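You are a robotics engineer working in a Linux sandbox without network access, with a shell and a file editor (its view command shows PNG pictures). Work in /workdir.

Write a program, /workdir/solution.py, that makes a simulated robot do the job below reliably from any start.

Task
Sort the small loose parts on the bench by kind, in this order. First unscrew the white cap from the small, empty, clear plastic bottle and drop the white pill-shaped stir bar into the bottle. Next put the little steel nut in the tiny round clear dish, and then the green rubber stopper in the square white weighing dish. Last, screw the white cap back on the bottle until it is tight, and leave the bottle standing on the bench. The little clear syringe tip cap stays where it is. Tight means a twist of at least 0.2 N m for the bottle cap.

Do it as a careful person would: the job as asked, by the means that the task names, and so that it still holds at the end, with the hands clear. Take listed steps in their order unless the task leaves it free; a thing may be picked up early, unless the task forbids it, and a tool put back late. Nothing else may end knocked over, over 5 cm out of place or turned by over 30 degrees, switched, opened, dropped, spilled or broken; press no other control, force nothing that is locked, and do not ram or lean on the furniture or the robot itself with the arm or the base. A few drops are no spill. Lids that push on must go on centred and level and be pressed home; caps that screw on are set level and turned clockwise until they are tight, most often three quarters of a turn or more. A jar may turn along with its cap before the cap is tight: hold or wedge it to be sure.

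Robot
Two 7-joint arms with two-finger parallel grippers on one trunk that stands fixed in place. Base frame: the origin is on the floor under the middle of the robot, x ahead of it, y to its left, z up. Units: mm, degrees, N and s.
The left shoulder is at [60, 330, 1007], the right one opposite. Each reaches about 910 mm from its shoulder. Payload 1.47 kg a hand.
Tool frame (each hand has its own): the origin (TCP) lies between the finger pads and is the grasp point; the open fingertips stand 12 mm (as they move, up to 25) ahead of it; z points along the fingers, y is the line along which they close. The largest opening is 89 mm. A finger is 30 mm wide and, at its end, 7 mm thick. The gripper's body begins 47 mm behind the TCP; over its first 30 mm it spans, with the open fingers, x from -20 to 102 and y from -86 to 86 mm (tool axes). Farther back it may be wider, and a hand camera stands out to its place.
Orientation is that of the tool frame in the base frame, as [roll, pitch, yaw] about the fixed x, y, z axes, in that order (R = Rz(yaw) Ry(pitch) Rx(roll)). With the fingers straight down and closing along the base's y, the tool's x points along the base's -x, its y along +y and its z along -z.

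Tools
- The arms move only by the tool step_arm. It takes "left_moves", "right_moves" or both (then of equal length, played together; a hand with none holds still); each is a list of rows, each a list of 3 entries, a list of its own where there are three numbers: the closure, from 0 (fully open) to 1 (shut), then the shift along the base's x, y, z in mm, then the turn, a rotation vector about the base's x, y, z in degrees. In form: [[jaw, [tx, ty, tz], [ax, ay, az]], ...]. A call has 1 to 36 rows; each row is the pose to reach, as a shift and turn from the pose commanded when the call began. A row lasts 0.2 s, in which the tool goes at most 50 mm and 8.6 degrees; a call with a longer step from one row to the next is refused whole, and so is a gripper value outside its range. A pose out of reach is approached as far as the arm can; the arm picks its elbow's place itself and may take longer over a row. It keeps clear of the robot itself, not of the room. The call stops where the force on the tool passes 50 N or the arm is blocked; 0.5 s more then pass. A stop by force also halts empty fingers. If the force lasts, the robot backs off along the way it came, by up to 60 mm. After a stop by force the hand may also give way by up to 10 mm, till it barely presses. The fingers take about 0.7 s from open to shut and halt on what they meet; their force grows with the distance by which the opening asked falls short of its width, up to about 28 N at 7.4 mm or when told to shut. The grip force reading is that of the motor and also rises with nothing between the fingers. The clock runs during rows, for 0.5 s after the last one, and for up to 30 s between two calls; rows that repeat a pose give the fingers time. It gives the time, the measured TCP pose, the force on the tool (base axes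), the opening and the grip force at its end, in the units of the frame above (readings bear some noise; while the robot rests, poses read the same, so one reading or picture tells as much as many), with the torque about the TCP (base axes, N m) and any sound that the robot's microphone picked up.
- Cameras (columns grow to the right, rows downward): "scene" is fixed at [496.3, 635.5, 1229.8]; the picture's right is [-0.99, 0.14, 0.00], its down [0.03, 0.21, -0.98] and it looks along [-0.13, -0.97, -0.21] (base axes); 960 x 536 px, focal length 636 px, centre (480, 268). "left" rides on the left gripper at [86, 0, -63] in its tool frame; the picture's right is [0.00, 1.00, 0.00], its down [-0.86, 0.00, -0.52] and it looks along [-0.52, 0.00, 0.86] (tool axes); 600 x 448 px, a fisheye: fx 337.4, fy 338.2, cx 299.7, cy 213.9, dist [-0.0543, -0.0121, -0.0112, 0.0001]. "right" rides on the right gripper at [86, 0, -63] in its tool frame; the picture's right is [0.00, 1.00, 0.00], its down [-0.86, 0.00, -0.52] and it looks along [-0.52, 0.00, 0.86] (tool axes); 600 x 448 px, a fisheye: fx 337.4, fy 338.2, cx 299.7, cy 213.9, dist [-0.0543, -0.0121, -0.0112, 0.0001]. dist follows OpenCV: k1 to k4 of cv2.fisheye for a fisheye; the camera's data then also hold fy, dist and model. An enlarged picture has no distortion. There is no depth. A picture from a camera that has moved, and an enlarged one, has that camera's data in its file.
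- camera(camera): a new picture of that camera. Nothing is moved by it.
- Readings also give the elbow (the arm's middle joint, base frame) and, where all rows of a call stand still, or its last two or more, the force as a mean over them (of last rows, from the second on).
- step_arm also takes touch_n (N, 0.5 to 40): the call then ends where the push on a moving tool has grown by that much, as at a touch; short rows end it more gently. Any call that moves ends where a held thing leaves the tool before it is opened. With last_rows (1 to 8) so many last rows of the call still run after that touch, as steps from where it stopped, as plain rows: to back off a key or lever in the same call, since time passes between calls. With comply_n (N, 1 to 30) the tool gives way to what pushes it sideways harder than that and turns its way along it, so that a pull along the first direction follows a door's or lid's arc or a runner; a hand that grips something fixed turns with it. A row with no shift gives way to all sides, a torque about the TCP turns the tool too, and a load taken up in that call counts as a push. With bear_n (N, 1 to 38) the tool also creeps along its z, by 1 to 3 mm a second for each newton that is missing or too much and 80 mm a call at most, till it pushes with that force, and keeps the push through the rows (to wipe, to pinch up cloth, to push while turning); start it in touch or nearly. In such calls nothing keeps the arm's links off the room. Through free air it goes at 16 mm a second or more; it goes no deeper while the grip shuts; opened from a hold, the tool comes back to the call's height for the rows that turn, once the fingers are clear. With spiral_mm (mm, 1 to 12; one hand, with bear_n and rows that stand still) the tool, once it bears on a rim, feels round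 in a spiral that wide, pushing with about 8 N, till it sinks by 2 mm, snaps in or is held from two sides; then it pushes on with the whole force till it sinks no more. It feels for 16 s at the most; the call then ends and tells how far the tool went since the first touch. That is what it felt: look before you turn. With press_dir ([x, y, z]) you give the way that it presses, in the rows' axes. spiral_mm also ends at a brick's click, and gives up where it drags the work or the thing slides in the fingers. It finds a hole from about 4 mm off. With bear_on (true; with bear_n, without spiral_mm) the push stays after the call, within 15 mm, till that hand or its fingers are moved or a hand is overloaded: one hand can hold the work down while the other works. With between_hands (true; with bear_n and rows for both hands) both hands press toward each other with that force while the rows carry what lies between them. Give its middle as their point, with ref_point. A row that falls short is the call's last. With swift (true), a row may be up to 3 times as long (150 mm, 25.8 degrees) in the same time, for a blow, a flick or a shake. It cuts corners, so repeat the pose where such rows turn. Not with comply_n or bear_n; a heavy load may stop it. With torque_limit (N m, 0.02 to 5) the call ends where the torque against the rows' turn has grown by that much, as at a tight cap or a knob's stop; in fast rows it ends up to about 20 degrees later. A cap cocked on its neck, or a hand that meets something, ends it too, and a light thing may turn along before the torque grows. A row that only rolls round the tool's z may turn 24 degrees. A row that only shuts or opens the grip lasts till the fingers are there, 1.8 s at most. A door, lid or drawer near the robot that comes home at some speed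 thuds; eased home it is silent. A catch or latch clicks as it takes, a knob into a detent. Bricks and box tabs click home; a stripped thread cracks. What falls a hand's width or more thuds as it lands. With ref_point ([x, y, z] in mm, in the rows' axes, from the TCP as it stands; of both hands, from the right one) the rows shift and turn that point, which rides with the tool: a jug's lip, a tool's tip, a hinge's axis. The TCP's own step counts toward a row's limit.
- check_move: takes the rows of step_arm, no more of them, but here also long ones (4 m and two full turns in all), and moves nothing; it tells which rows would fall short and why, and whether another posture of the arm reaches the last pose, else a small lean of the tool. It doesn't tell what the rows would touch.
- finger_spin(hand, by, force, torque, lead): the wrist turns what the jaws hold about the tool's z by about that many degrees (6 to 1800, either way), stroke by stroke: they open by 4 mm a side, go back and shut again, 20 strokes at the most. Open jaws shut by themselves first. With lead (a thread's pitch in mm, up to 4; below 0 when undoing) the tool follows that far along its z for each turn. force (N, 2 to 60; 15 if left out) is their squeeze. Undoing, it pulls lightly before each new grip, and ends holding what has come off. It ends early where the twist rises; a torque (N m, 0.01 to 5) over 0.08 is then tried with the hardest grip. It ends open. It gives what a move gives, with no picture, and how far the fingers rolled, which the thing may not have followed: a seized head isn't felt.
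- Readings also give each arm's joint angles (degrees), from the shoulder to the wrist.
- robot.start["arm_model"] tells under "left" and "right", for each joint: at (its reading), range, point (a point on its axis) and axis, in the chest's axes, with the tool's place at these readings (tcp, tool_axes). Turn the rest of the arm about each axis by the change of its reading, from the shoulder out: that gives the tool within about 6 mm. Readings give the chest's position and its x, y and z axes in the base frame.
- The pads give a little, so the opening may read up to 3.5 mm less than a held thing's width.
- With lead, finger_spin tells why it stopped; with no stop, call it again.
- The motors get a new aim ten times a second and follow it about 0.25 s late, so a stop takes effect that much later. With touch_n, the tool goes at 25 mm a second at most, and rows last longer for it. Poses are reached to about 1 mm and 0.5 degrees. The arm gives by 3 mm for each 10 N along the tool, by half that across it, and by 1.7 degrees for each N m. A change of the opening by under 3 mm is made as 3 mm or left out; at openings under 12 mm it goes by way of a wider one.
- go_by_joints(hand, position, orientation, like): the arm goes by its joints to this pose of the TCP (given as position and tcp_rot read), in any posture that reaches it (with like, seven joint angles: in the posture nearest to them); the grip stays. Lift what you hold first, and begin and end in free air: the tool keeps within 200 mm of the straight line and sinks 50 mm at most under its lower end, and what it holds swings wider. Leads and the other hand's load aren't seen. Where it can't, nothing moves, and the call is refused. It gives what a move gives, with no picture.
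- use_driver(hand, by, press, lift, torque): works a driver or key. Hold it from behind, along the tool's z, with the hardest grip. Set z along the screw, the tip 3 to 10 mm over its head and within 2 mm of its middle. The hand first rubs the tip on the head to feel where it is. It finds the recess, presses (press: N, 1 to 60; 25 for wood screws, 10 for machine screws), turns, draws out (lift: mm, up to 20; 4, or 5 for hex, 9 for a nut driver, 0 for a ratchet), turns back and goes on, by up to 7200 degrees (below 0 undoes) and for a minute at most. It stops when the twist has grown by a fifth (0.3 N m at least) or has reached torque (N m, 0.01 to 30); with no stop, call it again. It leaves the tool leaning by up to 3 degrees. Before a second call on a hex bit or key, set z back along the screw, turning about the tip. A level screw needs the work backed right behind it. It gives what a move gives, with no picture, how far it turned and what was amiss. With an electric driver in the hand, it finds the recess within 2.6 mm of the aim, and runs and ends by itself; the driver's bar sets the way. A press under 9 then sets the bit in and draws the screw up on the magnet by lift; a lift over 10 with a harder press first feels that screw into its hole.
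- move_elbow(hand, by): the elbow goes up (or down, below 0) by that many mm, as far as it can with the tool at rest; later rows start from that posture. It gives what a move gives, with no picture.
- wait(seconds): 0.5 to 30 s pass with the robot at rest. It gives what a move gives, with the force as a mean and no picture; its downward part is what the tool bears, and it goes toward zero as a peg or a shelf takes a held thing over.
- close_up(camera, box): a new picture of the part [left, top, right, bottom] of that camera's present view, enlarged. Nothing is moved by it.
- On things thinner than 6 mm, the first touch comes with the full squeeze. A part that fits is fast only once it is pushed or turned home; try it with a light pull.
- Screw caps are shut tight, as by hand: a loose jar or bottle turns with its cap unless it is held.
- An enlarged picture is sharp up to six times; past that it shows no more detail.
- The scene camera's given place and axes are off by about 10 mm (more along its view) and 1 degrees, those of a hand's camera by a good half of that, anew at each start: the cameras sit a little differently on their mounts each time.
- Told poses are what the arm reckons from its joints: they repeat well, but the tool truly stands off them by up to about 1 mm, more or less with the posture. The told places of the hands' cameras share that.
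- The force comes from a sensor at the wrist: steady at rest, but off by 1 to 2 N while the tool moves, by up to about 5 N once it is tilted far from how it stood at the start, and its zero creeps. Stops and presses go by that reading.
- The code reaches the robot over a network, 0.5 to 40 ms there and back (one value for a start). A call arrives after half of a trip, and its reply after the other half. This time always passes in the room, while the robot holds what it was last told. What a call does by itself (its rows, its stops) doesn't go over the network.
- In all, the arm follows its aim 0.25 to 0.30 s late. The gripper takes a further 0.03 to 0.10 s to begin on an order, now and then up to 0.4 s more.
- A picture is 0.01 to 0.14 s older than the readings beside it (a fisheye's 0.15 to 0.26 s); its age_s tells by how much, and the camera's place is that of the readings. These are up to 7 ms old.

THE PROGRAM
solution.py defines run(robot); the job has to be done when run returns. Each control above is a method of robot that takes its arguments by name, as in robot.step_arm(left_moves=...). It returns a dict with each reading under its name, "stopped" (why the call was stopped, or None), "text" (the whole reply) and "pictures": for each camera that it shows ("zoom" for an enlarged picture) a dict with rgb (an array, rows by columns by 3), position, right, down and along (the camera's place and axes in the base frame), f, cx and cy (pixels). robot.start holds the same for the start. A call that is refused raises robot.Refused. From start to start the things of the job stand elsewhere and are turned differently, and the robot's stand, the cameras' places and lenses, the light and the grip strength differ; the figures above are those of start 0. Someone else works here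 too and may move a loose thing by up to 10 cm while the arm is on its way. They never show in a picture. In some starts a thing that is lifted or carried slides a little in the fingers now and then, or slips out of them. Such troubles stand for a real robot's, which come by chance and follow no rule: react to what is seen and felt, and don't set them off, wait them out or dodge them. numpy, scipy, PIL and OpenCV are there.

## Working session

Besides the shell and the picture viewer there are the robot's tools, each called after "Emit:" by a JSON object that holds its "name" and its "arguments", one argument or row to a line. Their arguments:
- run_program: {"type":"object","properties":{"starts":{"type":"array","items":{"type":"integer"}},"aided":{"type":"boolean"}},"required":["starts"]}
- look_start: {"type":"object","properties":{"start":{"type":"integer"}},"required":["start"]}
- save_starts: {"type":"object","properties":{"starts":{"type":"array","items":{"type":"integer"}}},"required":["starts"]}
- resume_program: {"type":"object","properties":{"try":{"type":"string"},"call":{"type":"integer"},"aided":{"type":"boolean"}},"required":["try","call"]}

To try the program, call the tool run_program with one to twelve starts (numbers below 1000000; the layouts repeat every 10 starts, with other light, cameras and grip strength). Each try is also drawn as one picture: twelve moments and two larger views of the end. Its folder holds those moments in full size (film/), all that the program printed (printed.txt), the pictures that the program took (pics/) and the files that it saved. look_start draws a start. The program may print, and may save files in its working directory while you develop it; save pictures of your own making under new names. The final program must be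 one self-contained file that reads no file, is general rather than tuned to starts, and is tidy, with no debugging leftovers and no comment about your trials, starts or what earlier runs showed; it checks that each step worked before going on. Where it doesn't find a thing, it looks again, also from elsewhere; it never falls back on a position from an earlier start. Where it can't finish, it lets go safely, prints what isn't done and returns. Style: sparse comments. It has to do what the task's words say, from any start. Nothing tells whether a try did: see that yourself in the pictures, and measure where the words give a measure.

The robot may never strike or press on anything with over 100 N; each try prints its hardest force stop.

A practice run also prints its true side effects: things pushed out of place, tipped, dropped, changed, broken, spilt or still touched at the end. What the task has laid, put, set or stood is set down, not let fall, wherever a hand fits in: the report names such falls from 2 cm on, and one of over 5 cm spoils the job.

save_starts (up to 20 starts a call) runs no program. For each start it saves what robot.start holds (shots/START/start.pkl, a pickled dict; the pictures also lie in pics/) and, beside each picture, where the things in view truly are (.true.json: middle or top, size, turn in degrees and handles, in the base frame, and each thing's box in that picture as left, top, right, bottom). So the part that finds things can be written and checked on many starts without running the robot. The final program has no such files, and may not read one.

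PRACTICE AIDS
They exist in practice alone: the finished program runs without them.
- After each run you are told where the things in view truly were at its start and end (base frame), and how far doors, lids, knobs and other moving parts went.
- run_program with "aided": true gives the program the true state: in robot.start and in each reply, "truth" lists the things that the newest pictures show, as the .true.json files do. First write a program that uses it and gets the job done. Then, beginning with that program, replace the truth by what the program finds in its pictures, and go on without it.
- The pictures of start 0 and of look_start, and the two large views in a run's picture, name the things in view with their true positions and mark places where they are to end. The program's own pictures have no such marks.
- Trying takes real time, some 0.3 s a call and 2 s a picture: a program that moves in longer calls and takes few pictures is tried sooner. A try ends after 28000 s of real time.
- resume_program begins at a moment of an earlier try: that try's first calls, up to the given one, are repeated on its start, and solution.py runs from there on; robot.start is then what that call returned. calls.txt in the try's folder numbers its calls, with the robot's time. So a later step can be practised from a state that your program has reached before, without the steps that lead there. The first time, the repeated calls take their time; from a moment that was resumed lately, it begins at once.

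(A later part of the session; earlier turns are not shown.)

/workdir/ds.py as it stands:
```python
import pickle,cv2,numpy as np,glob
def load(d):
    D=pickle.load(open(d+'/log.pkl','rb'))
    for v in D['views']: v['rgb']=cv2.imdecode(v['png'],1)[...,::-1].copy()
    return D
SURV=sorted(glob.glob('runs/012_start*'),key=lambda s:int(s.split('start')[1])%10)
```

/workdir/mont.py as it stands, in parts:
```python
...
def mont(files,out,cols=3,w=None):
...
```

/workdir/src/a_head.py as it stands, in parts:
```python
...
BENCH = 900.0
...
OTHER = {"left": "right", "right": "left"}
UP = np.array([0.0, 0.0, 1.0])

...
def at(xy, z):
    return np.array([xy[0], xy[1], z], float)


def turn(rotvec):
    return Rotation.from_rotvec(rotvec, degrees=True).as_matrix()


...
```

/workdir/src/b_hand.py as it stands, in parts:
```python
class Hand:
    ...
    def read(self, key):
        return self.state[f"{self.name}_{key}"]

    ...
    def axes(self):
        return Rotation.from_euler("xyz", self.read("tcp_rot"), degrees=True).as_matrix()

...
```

View /workdir/v/a.png

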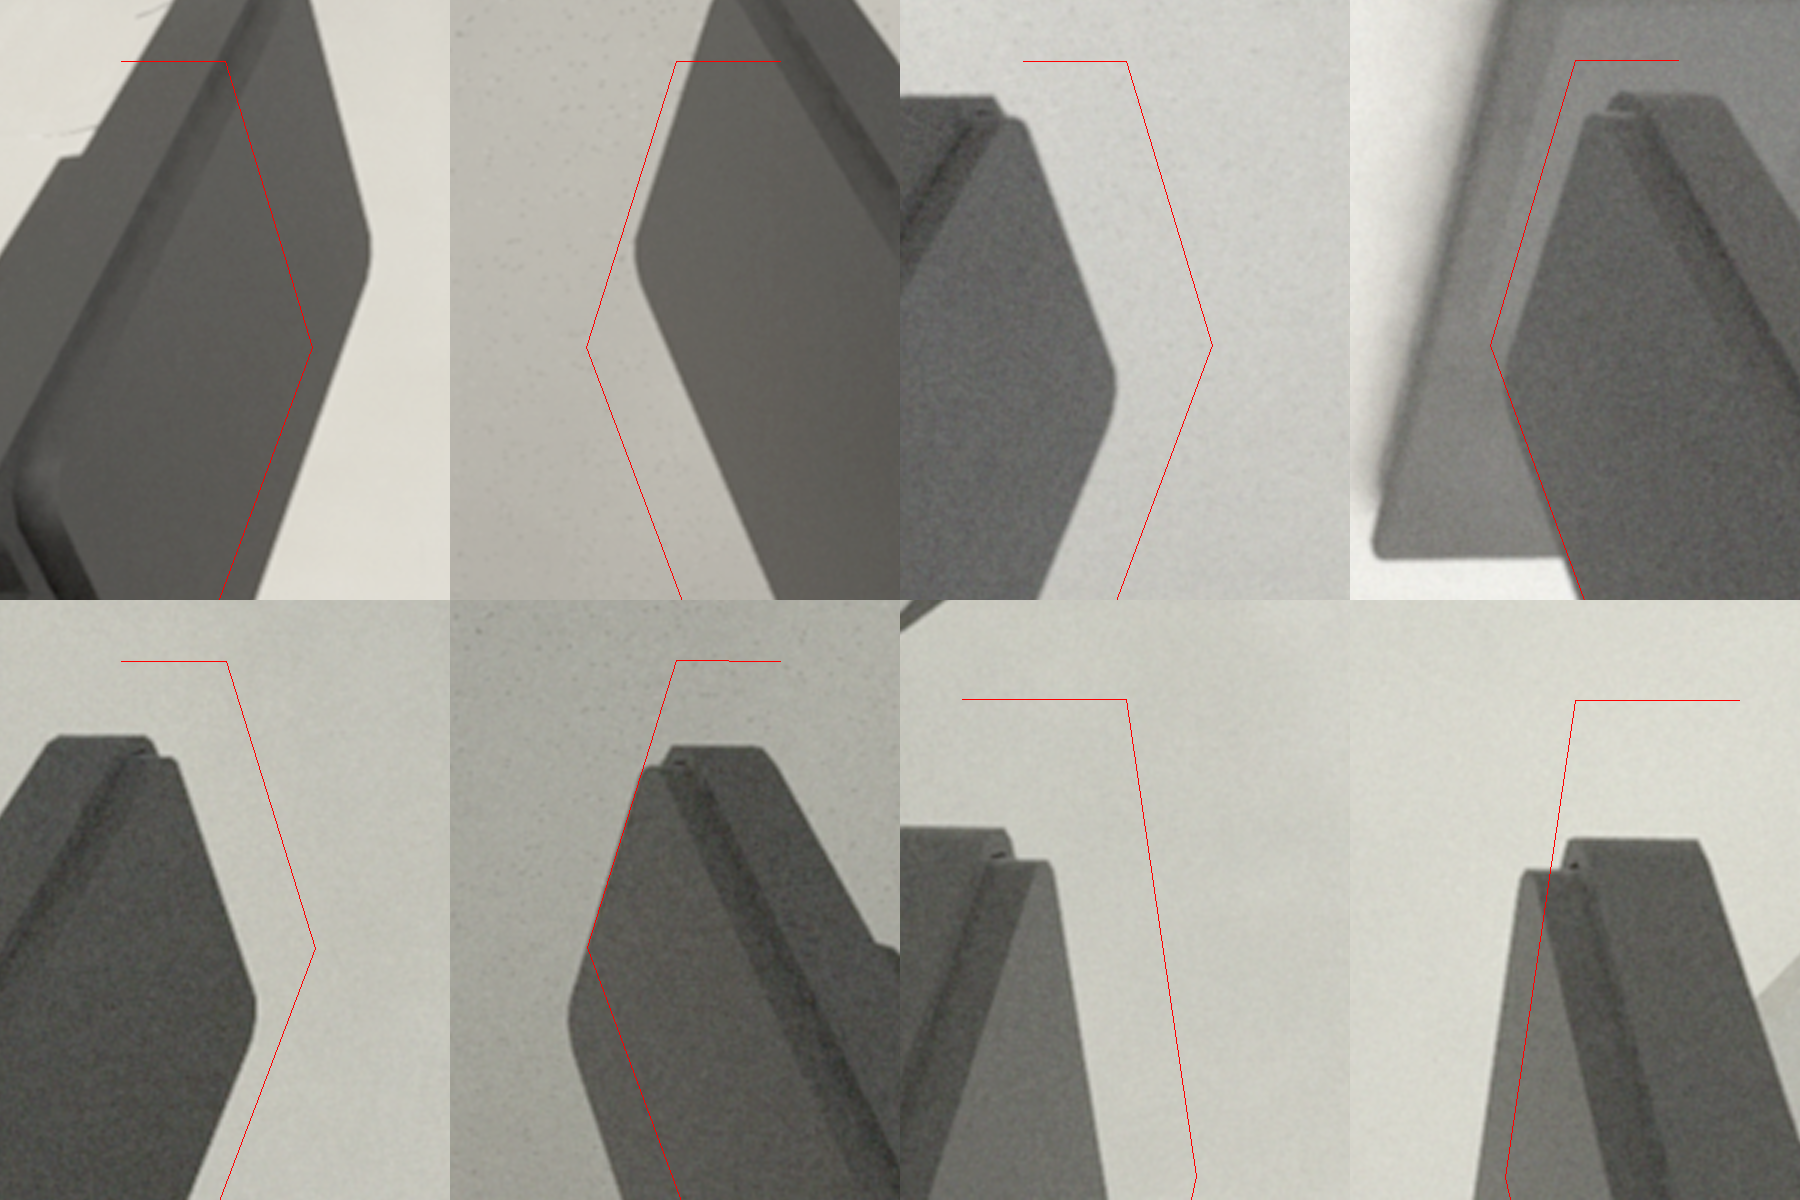

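```bash
cd /workdir; cat > src/c_view.py <<'EOF'


def fingertip(gap):
    """How far the fingertips stand ahead of the TCP."""
    return float(np.interp(gap, [0, 10, 20, 33, 50, 70, 89], [24.3, 25.2, 25.2, 24.8, 22.8, 18.5, 12.2]))


class Grid:
    """A level raster; index [i, j] runs along x and y."""

    def __init__(self, low, high, step):
        self.low, self.step = np.asarray(low, float), step
        self.shape = tuple(int(n) + 1 for n in (np.asarray(high) - self.low) / step)

    @classmethod
    def around(cls, centre, half, step):
        return cls(np.asarray(centre)[:2] - half, np.asarray(centre)[:2] + half, step)

    def place(self, index):
        return self.low + self.step * np.asarray(index, float)

    def index(self, xy):
        return (np.asarray(xy)[..., :2] - self.low) / self.step

    def points(self):
        return self.place(np.moveaxis(np.indices(self.shape), 0, -1))


class View:
    """An enlarged picture of a hand's camera, with the hand's pose."""

    def __init__(self, picture, position, axes, gap, offset):
        self.rgb = np.asarray(picture["rgb"], np.float32)
        self.lens = np.array([[picture["f"], 0, picture["cx"]], [0, picture["f"], picture["cy"]], [0, 0, 1.0]])
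        self.lens = self.lens @ np.array([picture["right"], picture["down"], picture["along"]])
        self.told_eye, self.focal = np.array(picture["position"], float), picture["f"]
        self.position, self.axes, self.gap, self.offset = position, axes, gap, offset

    @property
    def eye(self):
        return self.told_eye + self.axes @ self.offset

    def project(self, points):
        q = (np.asarray(points) - self.eye) @ self.lens.T
        return q[..., :2] / np.maximum(q[..., 2:], 1e-6)

    def project_tool(self, points):
        return self.project(self.position + np.asarray(points) @ self.axes.T)

    def clear(self):
        """1 where the picture is not taken up by the hand's own fingers."""
        mask = np.ones(self.rgb.shape[:2], np.float32)
        tip, inner = fingertip(self.gap), self.gap / 2 - 1.2
        for side in (-1, 1):
            for outer, front, back in ((inner + 9.5, tip + 1.2, tip - 12), (inner + 16, tip - 9, -25), (95, tip - 45, -45)):
                corners = [[x, side * y, z] for x in (-16.5, 16.5) for y in (inner, outer) for z in (front, back)]
                outline = np.clip(self.project_tool(corners), -5000, 5000).astype(np.int32)
                cv2.fillConvexPoly(mask, cv2.convexHull(outline), 0)
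        return mask

    def onto(self, image, grid, height):
        """The image as it falls on the level plane `height` over the bench."""
        corner = at(grid.low, BENCH + height) - self.eye
        warp = self.lens @ np.column_stack([[0, grid.step, 0], [grid.step, 0, 0], corner])
        return cv2.warpPerspective(image, warp, grid.shape[::-1], flags=cv2.INTER_LINEAR | cv2.WARP_INVERSE_MAP)

    def flatten(self, grid, height):
        """Colours on that plane, and where they are valid."""
        centre = at(grid.place(np.array(grid.shape) / 2), BENCH + height)
        pixels = grid.step * self.focal / np.linalg.norm(centre - self.eye)
        image = cv2.GaussianBlur(self.rgb, (0, 0), 0.4 * pixels) if pixels > 1.2 else self.rgb
        return self.onto(image, grid, height), self.onto(self.clear(), grid, height) > 0.99


def camera_offset(views):
    """Where the camera really sits against its told place (tool axes), from the outline of the open fingers."""
    brightest = np.max([cv2.GaussianBlur(v.rgb.mean(2), (0, 0), 1) for v in views], axis=0)
    dark = brightest < 0.45 * np.percentile(brightest, 60)
    distance = ndimage.distance_transform_edt(~dark) - ndimage.distance_transform_edt(dark)
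    view = views[0]
    tip, inner = fingertip(view.gap), view.gap / 2
    edges = [([15, inner + 3, tip], [15, inner + 6, tip]), ([15, inner + 7, tip - 2], [15, inner + 7, tip - 9]),
             ([11, inner, tip - 1], [-10, inner, tip - 1])]
    points = np.concatenate([np.linspace(a, b, 8) * [1, side, 1] for a, b in edges for side in (-1, 1)])

    def misses(offset):
        u, v = view.project_tool(points + view.offset - offset).T
        inside = (u > 2) & (v > 2) & (u < dark.shape[1] - 3) & (v < dark.shape[0] - 3)
        return np.r_[np.where(inside, ndimage.map_coordinates(distance, [v, u], order=1, mode="nearest"), 2), 0.05 * offset]

    guesses = [np.array([x, y, z]) for x in (-6.0, 0, 6) for y in (-6.0, 6) for z in (-6.0, 6)]
    fits = [least_squares(misses, guess, loss="soft_l1", diff_step=None, x_scale=1.0) for guess in guesses]
    best = min(fits, key=lambda fit: fit.cost)
    return best.x, float(np.median(np.abs(best.fun)))
EOF
cat >> ds.py <<'EOF'
def mod(*parts):
    import types; m=types.ModuleType('m'); exec(compile(''.join(open(f'src/{p}.py').read() for p in parts),'m','exec'),m.__dict__); return m
def load9(s):
    L=pickle.load(open(f'runs/009_start{s}/log.pkl','rb')); V=[]
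    for e in L:
        c=pickle.load(open(f'runs/009_start{s}/{e["n"]}.pkl','rb')); c['rgb']=cv2.imread(f'runs/009_start{s}/{e["n"]}.png')[...,::-1].copy()
        V.append(dict(c,p=np.array(e['p']),R=np.array(e['R']),gap=e['gap'],h=e['h'],tag=e['kind'],name=e['name']))
    return dict(views=V,truth=L[-1]['truth'])
def mk(m,v,off=None): return m.View(v,np.array(v['p']),np.array(v['R']),v['gap'],np.zeros(3) if off is None else off)
EOF
python3 - <<'EOF'
from ds import *; from mont import mont
m=mod('a_head','c_view'); np.set_printoptions(precision=1,suppress=True)
ims=[]
for D in [load9(s) for s in(10,13,24,59)]+[load(d) for d in SURV]:
    o=[]
    for h in('left','right'):
        V=[mk(m,v) for v in D['views'] if v['h']==h and v['tag'] in('top','survey')]
        off,e=m.camera_offset(V); o.append((off,round(e,2)))
        v=V[0]; v.offset=off; im=v.rgb[...,::-1].astype(np.uint8).copy(); im[v.clear()==0,2]=160; ims.append(im[330:])
    print(o)
mont(ims,'v/a.png',5,380)
EOF
```

```text
[(array([-2.2,  0.6,  4.2]), 1.75), (array([ 1.6, -1.6,  0.6]), 0.78)]
[(array([3.4, 3.2, 4.8]), 1.97), (array([ 3.6, -3.8, -5.1]), 1.55)]
[(array([-3.3, -5.2, -4.4]), 1.19), (array([-4.4,  3.2,  7.1]), 2.23)]
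[(array([4.4, 0.7, 1. ]), 1.66), (array([-6.8, -5.4,  9.3]), 1.16)]
[(array([4.5, 4.6, 1.3]), 3.0), (array([-3.1, -1.1, 11.2]), 0.8)]
[(array([ 0.5, -4.2, -1.7]), 1.37), (array([-6.1,  1.9,  7.2]), 1.39)]
[(array([-1. , -4.3,  9.9]), 1.66), (array([-0.7, -0.6, -0.1]), 1.5)]
[(array([-2.6, -6. ,  1.1]), 1.16), (array([-3.1,  2.9,  5.9]), 1.52)]
[(array([-10. ,   7.7,  20.7]), 1.13), (array([-2.9,  5.8, 13.5]), 1.03)]
[(array([-0.4, -3.1,  5.4]), 1.24), (array([-23.1,  15.1,  29.3]), 2.0)]
[(array([-0.4,  3. , -4.5]), 0.81), (array([-3.7,  0.2,  2.5]), 1.18)]
[(array([-0.4,  1.5,  4.9]), 1.57), (array([-0.8,  3. , -4.7]), 1.39)]
[(array([0.2, 1.6, 9.5]), 1.45), (array([  6.4,   1.6, -11.8]), 1.15)]
[(array([ -6.1, -10.5,   9.1]), 1.61), (array([ 3.1, -7.7, -1.8]), 1.27)]
```

View /workdir/v/a.png

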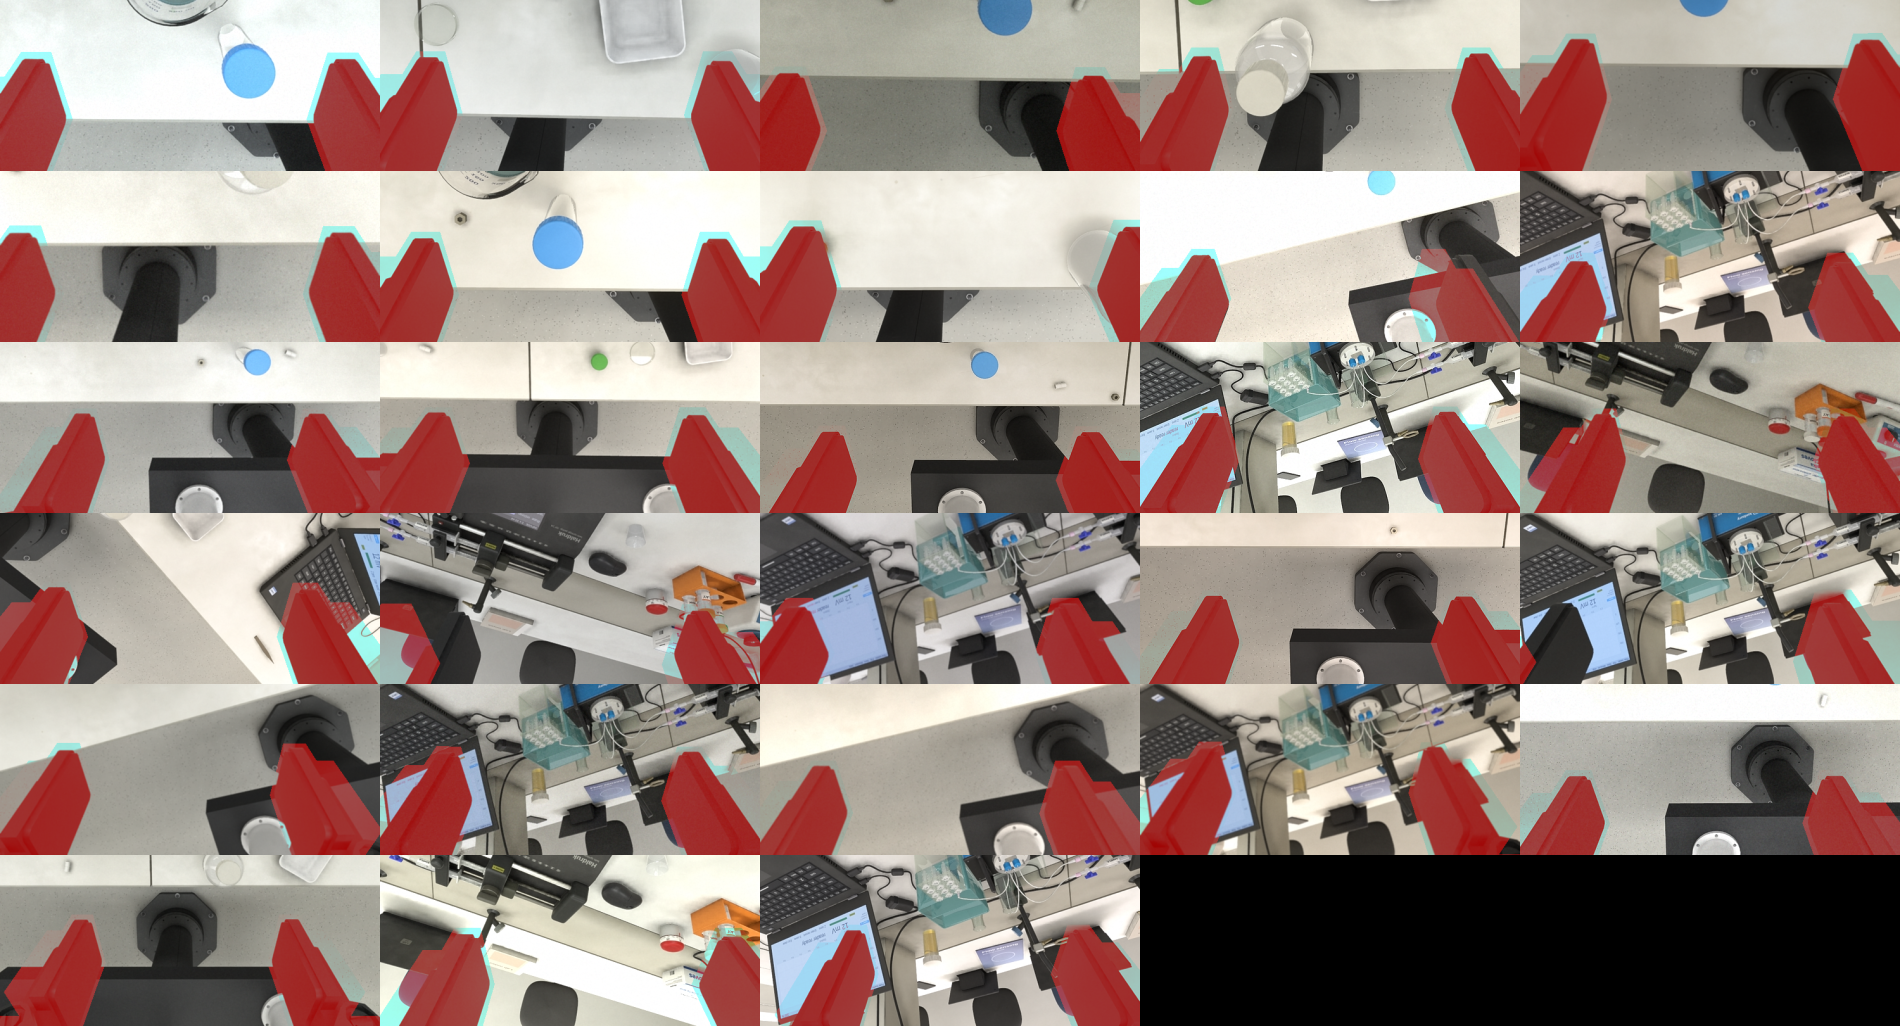

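```bash
cd /workdir; python3 - <<'EOF'
s=open('src/c_view.py').read()
s=s[:s.index('def camera_offset')]+'''def camera_offset(views):
    """Where the camera really sits against its told place (tool axes), from the outline of the open fingers."""
    brightest = np.max([cv2.GaussianBlur(v.rgb.mean(2), (0, 0), 1.3) for v in views], axis=0) + 8
    view = views[0]
    tip, inner = fingertip(view.gap), view.gap / 2
    edges = [([15, inner + 3, tip], [15, inner + 6, tip], [1, 0, 1]),
             ([15, inner + 7, tip - 2], [15, inner + 7, tip - 9], [0, 1, 0]),
             ([11, inner, tip - 1], [-10, inner, tip - 1], [0, -1, 0]),
             ([-14, inner, tip - 5], [-14, inner, tip - 14], [-1, -1, 0])]
    points = np.concatenate([np.linspace(a, b, 6) * [1, side, 1] for a, b, _ in edges for side in (-1, 1)])
    outward = np.concatenate([np.tile(n, (6, 1)) * [1, side, 1] for _, _, n in edges for side in (-1, 1)])
    outward = 0.4 * outward / np.linalg.norm(outward, axis=1, keepdims=True)

    def contrast(offsets):
        pixels = [view.project_tool(points + k * outward + view.offset - offsets[:, None]) for k in (1, -1)]
        bright, dark = [ndimage.map_coordinates(brightest, [p[..., 1], p[..., 0]], order=1, mode="nearest") for p in pixels]
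        return np.tanh(2 * (bright - dark) / (bright + dark)).mean(1)

    sight = np.array([[0.66, 0, 0.75], [0, 1, 0], [-0.75, 0, 0.66]])
    best = np.zeros(3)
    for span, count in ((18, 61), (1.2, 13), (0.3, 7)):
        across, along = np.linspace(-span, span, count), np.linspace(-span, span, 13) * (1 if span > 5 else 3)
        offsets = best + np.stack(np.meshgrid(across, across, along), -1).reshape(-1, 3) @ sight
        scores = contrast(offsets)
        best = offsets[np.argmax(scores)]
    return best, float(scores.max())
'''
open('src/c_view.py','w').write(s)
EOF
python3 - <<'EOF'
from ds import *; import time
m=mod('a_head','c_view'); np.set_printoptions(precision=1,suppress=True)
for D in [load9(s) for s in(10,13,24,59)]:
    for h in('left','right'):
        o=[]
        for tag in('top','obl','fing','high'):
            V=[mk(m,v) for v in D['views'] if v['h']==h and v['tag']==tag]
            off,e=m.camera_offset(V); o.append(f'{off} {e:.2f}')
        print(*o,sep=' | ')
t=time.time()
for D in [load(d) for d in SURV]:
    print(*[m.camera_offset([mk(m,v) for v in D['views'] if v['h']==h]) for h in('left','right')])
print(time.time()-t)
EOF
```

```text
[-2.   0.6  3.8] 0.58 | [-2.8  0.3  3.4] 0.41 | [-2.2  0.3  3.6] 0.56 | [-2.6  0.5  4. ] 0.49
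[ 1.6 -1.5  0.5] 0.52 | [ 1.1 -0.3 -0.4] 0.49 | [ 2.2 -0.4  0.2] 0.36 | [ 1.9 -0.6  1.4] 0.63
[3.6 3.3 5. ] 0.55 | [2.7 3.4 4.2] 0.44 | [2.6 2.9 3.8] 0.54 | [3.  3.  4.8] 0.54
[ 3.4 -4.  -5.2] 0.54 | [ 5.2 -3.1 -4.7] 0.54 | [ 4.5 -4.9 -3.5] 0.39 | [ 5.4 -4.4 -4.1] 0.65
[-3.  -5.2 -5.2] 0.59 | [-2.9 -4.2 -5.1] 0.54 | [-3.8 -4.1 -5.2] 0.57 | [-3.8 -4.6 -4.8] 0.65
[-4.7  3.5  7.2] 0.52 | [-3.4  2.2  7.7] 0.45 | [-3.9  2.9  7.1] 0.38 | [-4.8  2.7  8.1] 0.62
[4.5 0.6 0.6] 0.61 | [4.  0.1 0.9] 0.42 | [4.2 0.  0.7] 0.56 | [4.  0.1 0.9] 0.67
[-6.5 -5.9  8.7] 0.55 | [-7.4 -4.6  8.2] 0.47 | [-7.  -4.6  8.6] 0.35 | [-7.2 -5.   9.1] 0.60
(array([-3.6, -1.4,  9.5]), 0.45201006531715393) (array([-2.6, -1. , 11.5]), 0.44587865471839905)
(array([ 0.6, -4.1, -2.1]), 0.5914544463157654) (array([-6.4,  2.2,  7.9]), 0.4951147139072418)
(array([-0.7, -4.3,  9.4]), 0.5096038579940796) (array([-0.2, -0.4, -0.4]), 0.5117741823196411)
(array([-2.3, -6. ,  0.8]), 0.506607174873352) (array([-3. ,  3. ,  6.1]), 0.5343831181526184)
(array([ 6.2, -3.2,  6.1]), 0.47646138072013855) (array([-3.1,  5.6, 13.5]), 0.4935326874256134)
(array([ 0. , -3.3,  4.8]), 0.4702790677547455) (array([-3.1,  4.6, 12.8]), 0.5088680386543274)
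(array([-0.2,  3. , -4.1]), 0.43831315636634827) (array([-3.4,  0.2,  2.2]), 0.559695303440094)
(array([-0.4,  1.6,  4.8]), 0.4651434123516083) (array([-0.6,  2.9, -5. ]), 0.5603693127632141)
(array([0.5, 1.6, 8.9]), 0.4391000270843506) (array([  6.7,   1.4, -12.3]), 0.5248335003852844)
(array([ -6.1, -10.4,   9.2]), 0.45330920815467834) (array([ 3.3, -7.8, -2. ]), 0.5334641337394714)
8.015597105026245
```

```bash
cd /workdir; python3 - <<'EOF'
s=open('src/c_view.py').read()
a=s.index('class View:'); b=s.index('    def project(self, points)')
s=s[:a]+'''def picture_axes(picture):
    return np.column_stack([picture["right"], picture["down"], picture["along"]])


class Mount:
    """A hand camera's told place and axes in the tool frame, and how far it really sits from that place."""

    def __init__(self, picture, position, axes):
        self.place = axes.T @ (picture["position"] - position)
        self.axes = axes.T @ picture_axes(picture)
        self.focal, self.centre = picture["f"], np.array([picture["cx"], picture["cy"]])
        self.size = np.array(picture["rgb"].shape[1::-1])
        self.offset = np.zeros(3)


class View:
    """An enlarged picture of a hand's camera, with the hand's pose."""

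    def __init__(self, picture, mount, gap):
        self.rgb, self.focal = np.asarray(picture["rgb"], np.float32), picture["f"]
        self.lens = np.array([[self.focal, 0, picture["cx"]], [0, self.focal, picture["cy"]], [0, 0, 1]]) @ picture_axes(picture).T
        self.mount, self.gap = mount, gap
        self.axes = picture_axes(picture) @ mount.axes.T
        self.position = picture["position"] - self.axes @ mount.place

    @property
    def eye(self):
        return self.position + self.axes @ (self.mount.place + self.mount.offset)

'''+s[b:]
s=s.replace("points + k * outward + view.offset - offsets","points + k * outward + view.mount.offset - offsets")
open('src/c_view.py','w').write(s)
s=open('ds.py').read()
s=s[:s.index('def mk(')]+'''S0=pickle.load(open('shots/0/start.pkl','rb'))
from scipy.spatial.transform import Rotation
def mounts(m): return {h:m.Mount(S0['pictures'][h],np.array(S0[h+'_position']),Rotation.from_euler('xyz',S0[h+'_tcp_rot'],degrees=True).as_matrix()) for h in('left','right')}
def views(m,D,cal=('top','survey')):
    M=mounts(m); V=[]
    for v in D['views']:
        w=m.View(v,M[v['h']],v['gap']); w.h=v['h']; w.tag=v['tag']; w.name=v.get('name'); w.raw=v; V.append(w)
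    if cal:
        for h in M: M[h].offset=m.camera_offset([v for v in V if v.h==h and v.tag in cal])[0]
    return V
'''
open('ds.py','w').write(s)
EOF
python3 - <<'EOF'
from ds import *; import time
m=mod('a_head','c_view'); np.set_printoptions(precision=2,suppress=True)
for s in (0,1,2,3):
    d=pickle.load(open(f'shots/{s}/start.pkl','rb'))
    for h in('left','right'):
        M=m.Mount(d['pictures'][h],np.array(d[h+'_position']),Rotation.from_euler('xyz',d[h+'_tcp_rot'],degrees=True).as_matrix()); print(M.place,M.axes[:,2]*100,M.axes[:,0]*100,end=' ')
    print()
np.set_printoptions(precision=1,suppress=True)
for D in [load9(s) for s in(10,13,24,59)]:
    W=views(m,D,None)
    for h in('left','right'):
        o=[]
        for tag in('top','obl','fing','high'):
            off,e=m.camera_offset([v for v in W if v.h==h and v.tag==tag]); o.append(f'{off} {e:.2f}')
        print(*o,sep=' | ')
EOF
```

```text
[ 86.    -0.05 -62.4 ] [-51.48   0.12  85.73] [ -0.03 100.    -0.17] [ 86.2   0.7 -63.8] [-51.53   0.03  85.7 ] [  0.02 100.    -0.02] 
[ 86.51   0.24 -62.25] [-51.86  -0.06  85.5 ] [ -0.02 100.     0.05] [ 86.1  -0.7 -63.6] [-51.72  -0.11  85.59] [ -0.1  100.     0.07] 
[ 85.9   0.1 -62.2] [-51.68  -0.08  85.61] [ -0.1  100.     0.04] [ 86.99   0.7  -63.65] [-51.66   0.02  85.62] [ -0.   100.    -0.02] 
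[ 86.4   -0.25 -62.3 ] [-51.64  -0.02  85.64] [ -0.04 100.    -0.  ] [ 86.21  -0.74 -63.35] [-51.54  -0.    85.7 ] [  0.02 100.     0.01] 
[-2.6  0.4  3.4] 0.57 | [-2.6  0.5  3.4] 0.41 | [-2.6  0.5  3.4] 0.55 | [-3.1  0.5  4.2] 0.48
[ 1.4 -1.7 -0. ] 0.52 | [ 1.3 -1.6 -0.1] 0.49 | [ 1.1 -1.8 -0.1] 0.35 | [ 1.1 -1.8  1.3] 0.61
[2.7 3.6 5.1] 0.53 | [2.7 3.4 4.2] 0.44 | [2.9 3.4 4.1] 0.53 | [3.  3.3 4.8] 0.53
[ 4.2 -4.3 -4.9] 0.54 | [ 4.3 -4.3 -4.9] 0.55 | [ 4.2 -4.5 -3.7] 0.39 | [ 4.4 -4.2 -4.1] 0.66
[-3.3 -4.6 -5.1] 0.58 | [-3.3 -4.5 -5.1] 0.53 | [-3.3 -4.6 -5.1] 0.56 | [-3.4 -4.6 -4.7] 0.65
[-4.2  2.3  7.5] 0.52 | [-4.2  2.2  7.5] 0.45 | [-3.4  2.4  7. ] 0.38 | [-4.5  2.3  8. ] 0.62
[4.  0.2 0.6] 0.60 | [3.8 0.3 0.9] 0.42 | [3.9 0.2 0.6] 0.55 | [3.8 0.2 0.9] 0.66
[-7.2 -6.1  8.4] 0.56 | [-6.9 -6.2  8.1] 0.47 | [-6.8 -6.2  8.1] 0.35 | [-8.  -6.2  8.9] 0.60
```

```bash
cd /workdir; python3 - <<'EOF'
from ds import *; import time
m=mod('a_head','c_view'); np.set_printoptions(precision=2,suppress=True)
for h in('left','right'):
    A=[]
    for s in range(60):
        d=pickle.load(open(f'shots/{s}/start.pkl','rb'))
        M=m.Mount(d['pictures'][h],np.array(d[h+'_position']),Rotation.from_euler('xyz',d[h+'_tcp_rot'],degrees=True).as_matrix()); A.append(np.r_[M.place,M.axes[:,2]*100,M.axes[:,0]*100])
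    print(h,np.mean(A,0),np.std(A,0))
    A=[]
    for D in [load9(s) for s in(10,13,24,59)]+[load(d) for d in SURV]:
        for v in D['views']:
            if v['h']==h: A.append(np.r_[v['R'].T@(v['position']-v['p']),v['R'].T@v['along']*100])
    print(h,np.mean(A,0),np.std(A,0))
EOF
```

```text
left [ 86.27   0.   -62.24 -51.72  -0.01  85.59  -0.01 100.     0.  ] [0.38 0.25 0.3  0.08 0.09 0.05 0.09 0.   0.09]
left [ 86.07   0.03 -62.2  -51.71   0.02  85.59] [0.35 0.29 0.19 0.08 0.09 0.05]
right [ 86.21   0.01 -63.59 -51.72  -0.    85.59  -0.   100.    -0.  ] [0.68 0.5  0.31 0.08 0.09 0.05 0.1  0.   0.08]
right [ 85.96   0.06 -63.62 -51.71   0.02  85.59] [0.62 0.56 0.44 0.08 0.08 0.05]
```

```bash
cd /workdir; python3 - <<'EOF'
s=open('src/c_view.py').read()
a=s.index('def picture_axes'); b=s.index('    def project(self, points)')
s=s[:a]+'''class View:
    """An enlarged picture of a hand's camera, with the hand's pose; `offset` corrects the camera's told place."""

    def __init__(self, picture, gap, offset):
        self.rgb, self.focal = np.asarray(picture["rgb"], np.float32), picture["f"]
        camera = np.column_stack([picture["right"], picture["down"], picture["along"]])
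        self.lens = np.array([[self.focal, 0, picture["cx"]], [0, self.focal, picture["cy"]], [0, 0, 1]]) @ camera.T
        self.gap, self.offset = gap, offset
        self.axes = camera @ CAMERA_AXES.T
        self.position = picture["position"] - self.axes @ CAMERA_PLACE

    @property
    def eye(self):
        return self.position + self.axes @ (CAMERA_PLACE + self.offset)

'''+s[b:]
s=s.replace("view.mount.offset","view.offset")
open('src/c_view.py','w').write(s)
s=open('src/a_head.py').read()
s=s.replace('UP = np.array','CAMERA_PLACE = np.array([86.0, 0.0, -63.0])\nCAMERA_AXES = np.column_stack([[0, 1, 0], [-0.8559, 0, -0.5171], [-0.5171, 0, 0.8559]])\nUP = np.array')
open('src/a_head.py','w').write(s)
s=open('ds.py').read()
s=s[:s.index('S0=pickle')]+'''def views(m,D,cal=('top','survey')):
    V=[]
    for v in D['views']:
        w=m.View(v,v['gap'],np.zeros(3)); w.h=v['h']; w.tag=v['tag']; w.name=v.get('name'); w.raw=v; V.append(w)
    if cal:
        for h in('left','right'):
            o=m.camera_offset([v for v in V if v.h==h and v.tag in cal])[0]
            for v in V:
                if v.h==h: v.offset=o
    return V
NAMES={'capped':'bottle cap','bottle':'plastic bottle','cap':'bottle cap','bar':'magnetic stir bar','nut':'steel nut','dish':'small clear dish','stopper':'rubber stopper','tray':'weighing dish'}
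'''
open('ds.py','w').write(s)
EOF
python3 - <<'EOF'
from ds import *; from mont import mont
m=mod('a_head','c_view'); ims=[]
for s in(10,13,24,59):
    D=load9(s); V=views(m,D)
    for kind,z,half in(('capped',112,45),('bar',4,16),('nut',5,16),('dish',7,30),('stopper',36,30),('tray',26,55)):
        c=np.array(D['truth'][NAMES[kind]]['centre'])
        v=[v for v in V if v.tag=='low' and v.name==NAMES[kind]][0]
        g=m.Grid.around(c,half,half/150); im,ok=v.flatten(g,z); im=im[...,::-1].astype(np.uint8).copy(); im[~ok]//=2
        r={'capped':16.5,'bar':9,'nut':6,'dish':21.5,'stopper':13.5,'tray':37.5}[kind]/g.step
        for a in range(0,360,30): cv2.circle(im,(int(150+r*np.cos(np.radians(a))),int(150+r*np.sin(np.radians(a)))),1,(0,0,255),-1)
        cv2.circle(im,(150,150),1,(0,0,255),-1); ims.append(im)
mont(ims,'v/a.png',6)
EOF
```

```text
(no output)
```

View /workdir/v/a.png

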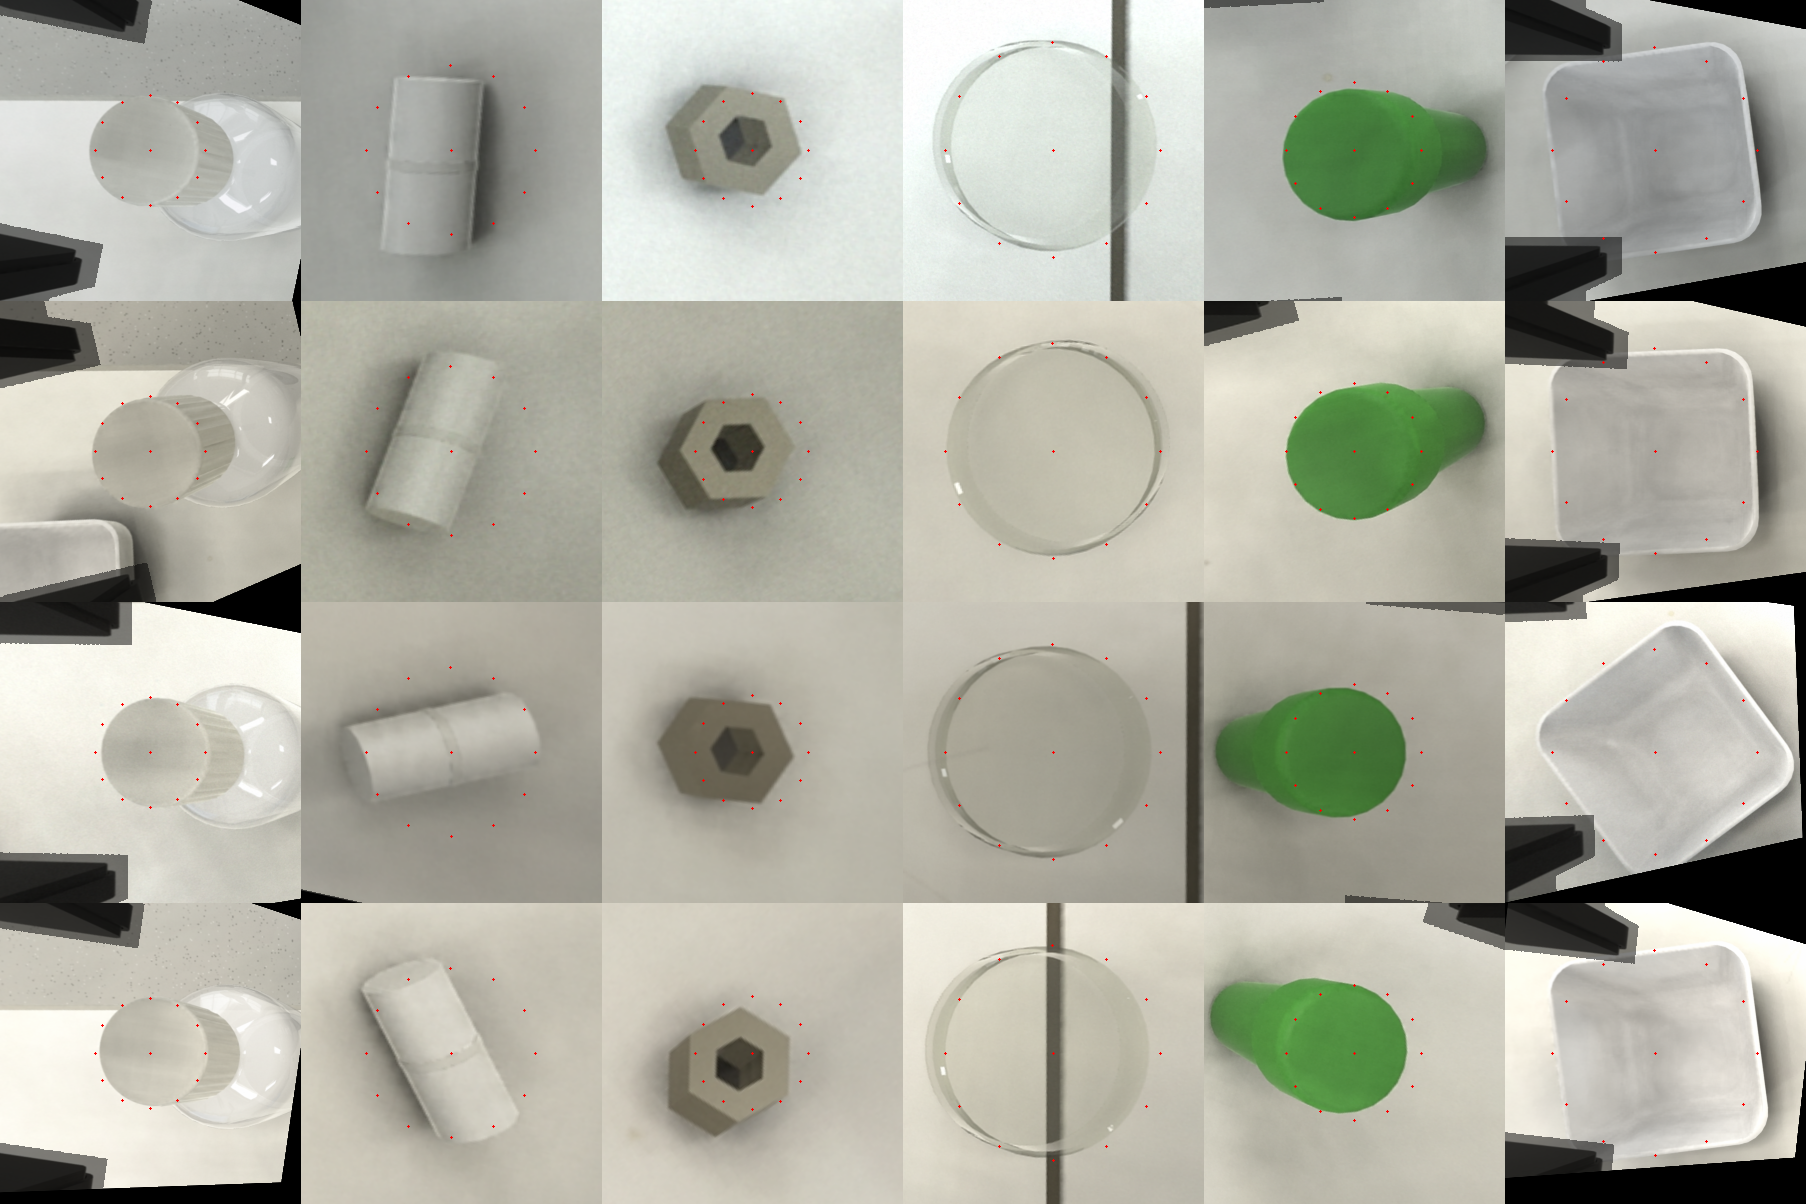

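```bash
cd /workdir; cat > src/d_find.py <<'EOF'


def rounded_box(length, width, radius):
    """Points and normals along a rounded rectangle; a circle where the radius is half its size."""
    angles = np.radians(np.arange(0, 361, 2.0) + 1)
    normals = np.column_stack([np.cos(angles), np.sin(angles)])
    corners = np.sign(normals) * (np.array([length, width]) / 2 - radius) + radius * normals
    run = np.r_[0, np.cumsum(np.linalg.norm(np.diff(corners, axis=0), axis=1))]
    even = np.linspace(0, run[-1], 600, endpoint=False)
    points = np.interp(even, run, corners[:, 0]) + 1j * np.interp(even, run, corners[:, 1])
    tangents = np.roll(points, -1) - np.roll(points, 1)
    return points, -1j * tangents / np.abs(tangents)


def ring(radius):
    return rounded_box(2 * radius, 2 * radius, radius)


# Outlines as (height over the bench, outline, weight), the turn after which the shape repeats, and the turns tried.
SHAPES = {
    "capped": ([(111.5, ring(16.3), 1.0), (91, ring(16.5), 0.4), (75, ring(30.8), 0.5)], 360, 1),
    "bottle": ([(109, ring(12), 1.0), (109, ring(10), 0.7), (75, ring(30.8), 0.8)], 360, 1),
    "cap": ([(20.5, ring(16.3), 1.0), (0, ring(16.5), 0.4)], 360, 1),
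    "bar": ([(4, rounded_box(18.5, 8.4, 1), 1.0)], 180, 18),
    "nut": ([(4, ring(5.8), 1.0), (5, ring(2.7), 0.5)], 360, 1),
    "dish": ([(7, ring(21.3), 1.0), (1, ring(21), 0.7)], 360, 1),
    "tray": ([(26, rounded_box(74, 74, 12), 1.0)], 90, 22),
}


def edges_of(image, valid, step):
    """Sharp edges of any contrast, as complex numbers with twice the angle of their normal."""
    sigma = max(0.8, 0.35 / step)
    detail = cv2.GaussianBlur(image, (0, 0), sigma) - cv2.GaussianBlur(image, (0, 0), 4 * sigma)
    gradient = cv2.Sobel(detail, -1, 0, 1, scale=sigma / 8) + 1j * cv2.Sobel(detail, -1, 1, 0, scale=sigma / 8)
    valid = ndimage.binary_erosion(valid, iterations=int(4 * sigma), border_value=1)
    energy = (np.abs(gradient) ** 2).mean(2).astype(np.float32) * valid
    grain = max(0.06, np.percentile(energy[valid], 35) * 5) if valid.any() else 1.0
    field = (gradient ** 2).mean(2) * valid / (0.6 * energy + 0.6 * cv2.GaussianBlur(energy, (0, 0), 3 * sigma) + grain)
    return field.astype(np.complex64), energy / grain


def stamp(points, values, step, blur):
    half = int(np.abs(points).max() / step + 3 * blur + 2)
    kernel = np.zeros((2 * half + 1,) * 2, np.float32)
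    np.add.at(kernel, (np.rint(points.real / step).astype(int) + half, np.rint(points.imag / step).astype(int) + half), values / len(points))
    return cv2.GaussianBlur(kernel, (0, 0), blur)


def correlate(image, kernel):
    return cv2.filter2D(np.ascontiguousarray(image, np.float32), -1, kernel, borderType=cv2.BORDER_CONSTANT)


def outline_scores(view, grid, kind):
    """For each place of the grid, how well the shape fits there and at which turn."""
    outlines, period, count = SHAPES[kind]
    fields = {height: edges_of(*view.flatten(grid, height), grid.step)[0] for height in {o[0] for o in outlines}}
    blur = max(0.7, 0.4 / grid.step)
    best, turns = np.full(grid.shape, -1, np.float32), np.zeros(grid.shape)
    for angle in np.arange(count) * period / count:
        spin, score = np.exp(1j * np.radians(angle)), 0
        for height, (points, normals), weight in outlines:
            for part in (np.real, np.imag):
                score += weight * correlate(part(fields[height]), stamp(points * spin, part((normals * spin) ** 2), grid.step, blur))
        score /= sum(o[2] for o in outlines)
        turns[score > best] = angle
        best = np.maximum(best, score)
    return best, turns
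EOF
cat > t1.py <<'EOF'
from ds import *; import time,sys
from scipy import ndimage
m=mod('a_head','c_view','d_find'); np.set_printoptions(precision=1,suppress=True)
sets=[load9(s) for s in(10,13,24,59)]+[load(SURV[k]) for k in(1,8)]
VV=[views(m,D) for D in sets]
for kind in sys.argv[1:]:
  t0=time.time(); print(kind)
  for D,V in zip(sets,VV):
    c=np.array(D['truth'][NAMES[kind]]['centre'][:2]); o=[]; fp=(0,)
    for v in V:
        if v.tag not in('top','survey'): continue
        g=m.Grid([390,v.eye[1]-240],[780,v.eye[1]+240],0.7); s,a=m.outline_scores(v,g,kind)
        d=np.linalg.norm(g.points()-c,axis=2)
        uv=v.project(m.at(c,900+m.SHAPES[kind][0][0][0]))
        if (d<6).any() and (uv>20).all() and (uv<580).all():
            k=np.unravel_index(np.argmax(np.where(d<6,s,-1)),s.shape); o.append(f'{s[k]:.2f}{g.place(k)-c}')
        k=np.unravel_index(np.argmax(np.where(d>15,s,-1)),s.shape); fp=max(fp,(round(float(s[k]),2),g.place(k).round().tolist()))
    print('  ',*o,'FP',fp)
  print(time.time()-t0)
EOF
python3 t1.py capped bar nut dish tray
```

```text
capped
   0.60[ 0.5 -2. ] FP (0.57, [496.0, 313.0])
   0.65[ 0.3 -0.7] FP (0.58, [543.0, 312.0])
   0.54[1.6 1.7] FP (0.68, [544.0, 359.0])
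   FP (0.59, [498.0, 360.0])
   0.48[-0.1 -1.4] 0.57[1.3 0.8] 0.51[2.7 0.2] FP (0.57, [497.0, 259.0])
   0.58[1.7 0.1] 0.66[ 1.7 -1.3] 0.49[0.3 1.3] 0.53[ 0.3 -2.9] FP (0.54, [541.0, 264.0])
5.719383001327515
bar
   0.67[ 1.2 -3.7] FP (0.66, [554.0, -440.0])
   0.64[-1.2  0.6] 0.61[ 0.2 -0.8] FP (0.65, [609.0, -435.0])
   FP (0.65, [611.0, -380.0])
   0.66[1.5 0.4] 0.65[ 2.2 -0.3] FP (0.64, [557.0, -382.0])
   0.58[ 0.9 -1.2] 0.61[-1.2  0.4] 0.74[0.2 0.2] FP (0.69, [557.0, -484.0])
   0.69[-0.3  1.4] 0.68[ 0.4 -1.2] 0.60[-1.  -0.3] 0.66[-0.3  0.7] FP (0.71, [610.0, -485.0])
15.056849718093872
nut
   0.48[-0.9  2.2] FP (0.56, [706.0, 259.0])
   0.64[ 0.3 -1.2] FP (0.42, [590.0, 126.0])
   0.64[2.2 3.4] 0.54[1.5 0.6] FP (0.5, [591.0, 179.0])
   0.63[ 3.4 -0.8] FP (0.55, [710.0, 318.0])
   0.43[ 0.1 -0. ] 0.53[0.8 0.2] FP (0.58, [692.0, -528.0])
   0.53[-1.   0.9] 0.43[0.4 1.3] FP (0.61, [446.0, -205.0])
3.278386354446411
dish
   0.52[ 2.7 -5. ] 0.60[0.6 3.1] FP (0.34, [642.0, -466.0])
   0.75[-0.7  0.9] 0.66[-2.1  1.2] FP (0.39, [545.0, 24.0])
   0.79[1.  0.4] FP (0.42, [536.0, 360.0])
   0.60[3.5 0.4] FP (0.4, [458.0, 369.0])
   0.78[ 1.1 -0.9] 0.79[ 1.8 -0.1] 0.70[3.9 0. ] FP (0.71, [476.0, 235.0])
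   0.57[0.6 0.4] 0.48[0.6 2. ] 0.57[ 1.3 -1.7] 0.54[-0.1  1.6] FP (0.72, [457.0, -100.0])
3.6492133140563965
tray
   0.85[ 0.8 -3.2] 0.51[ 2.2 -5.4] FP (0.52, [666.0, 148.0])
   0.85[1.2 0.3] 0.54[-1.6 -1.2] FP (0.45, [568.0, -191.0])
   0.58[1.5 2.3] FP (0.46, [425.0, 76.0])
   0.88[1.1 0.5] 0.75[ 1.8 -0.2] FP (0.48, [550.0, 420.0])
   0.60[-0.8  0.8] 0.86[1.3 0.9] 0.88[2.  0.3] FP (0.58, [692.0, -517.0])
   0.80[3.2 0.5] 0.90[ 2.5 -0.2] 0.93[ 1.1 -1.8] FP (0.51, [741.0, -516.0])
19.244194984436035
```

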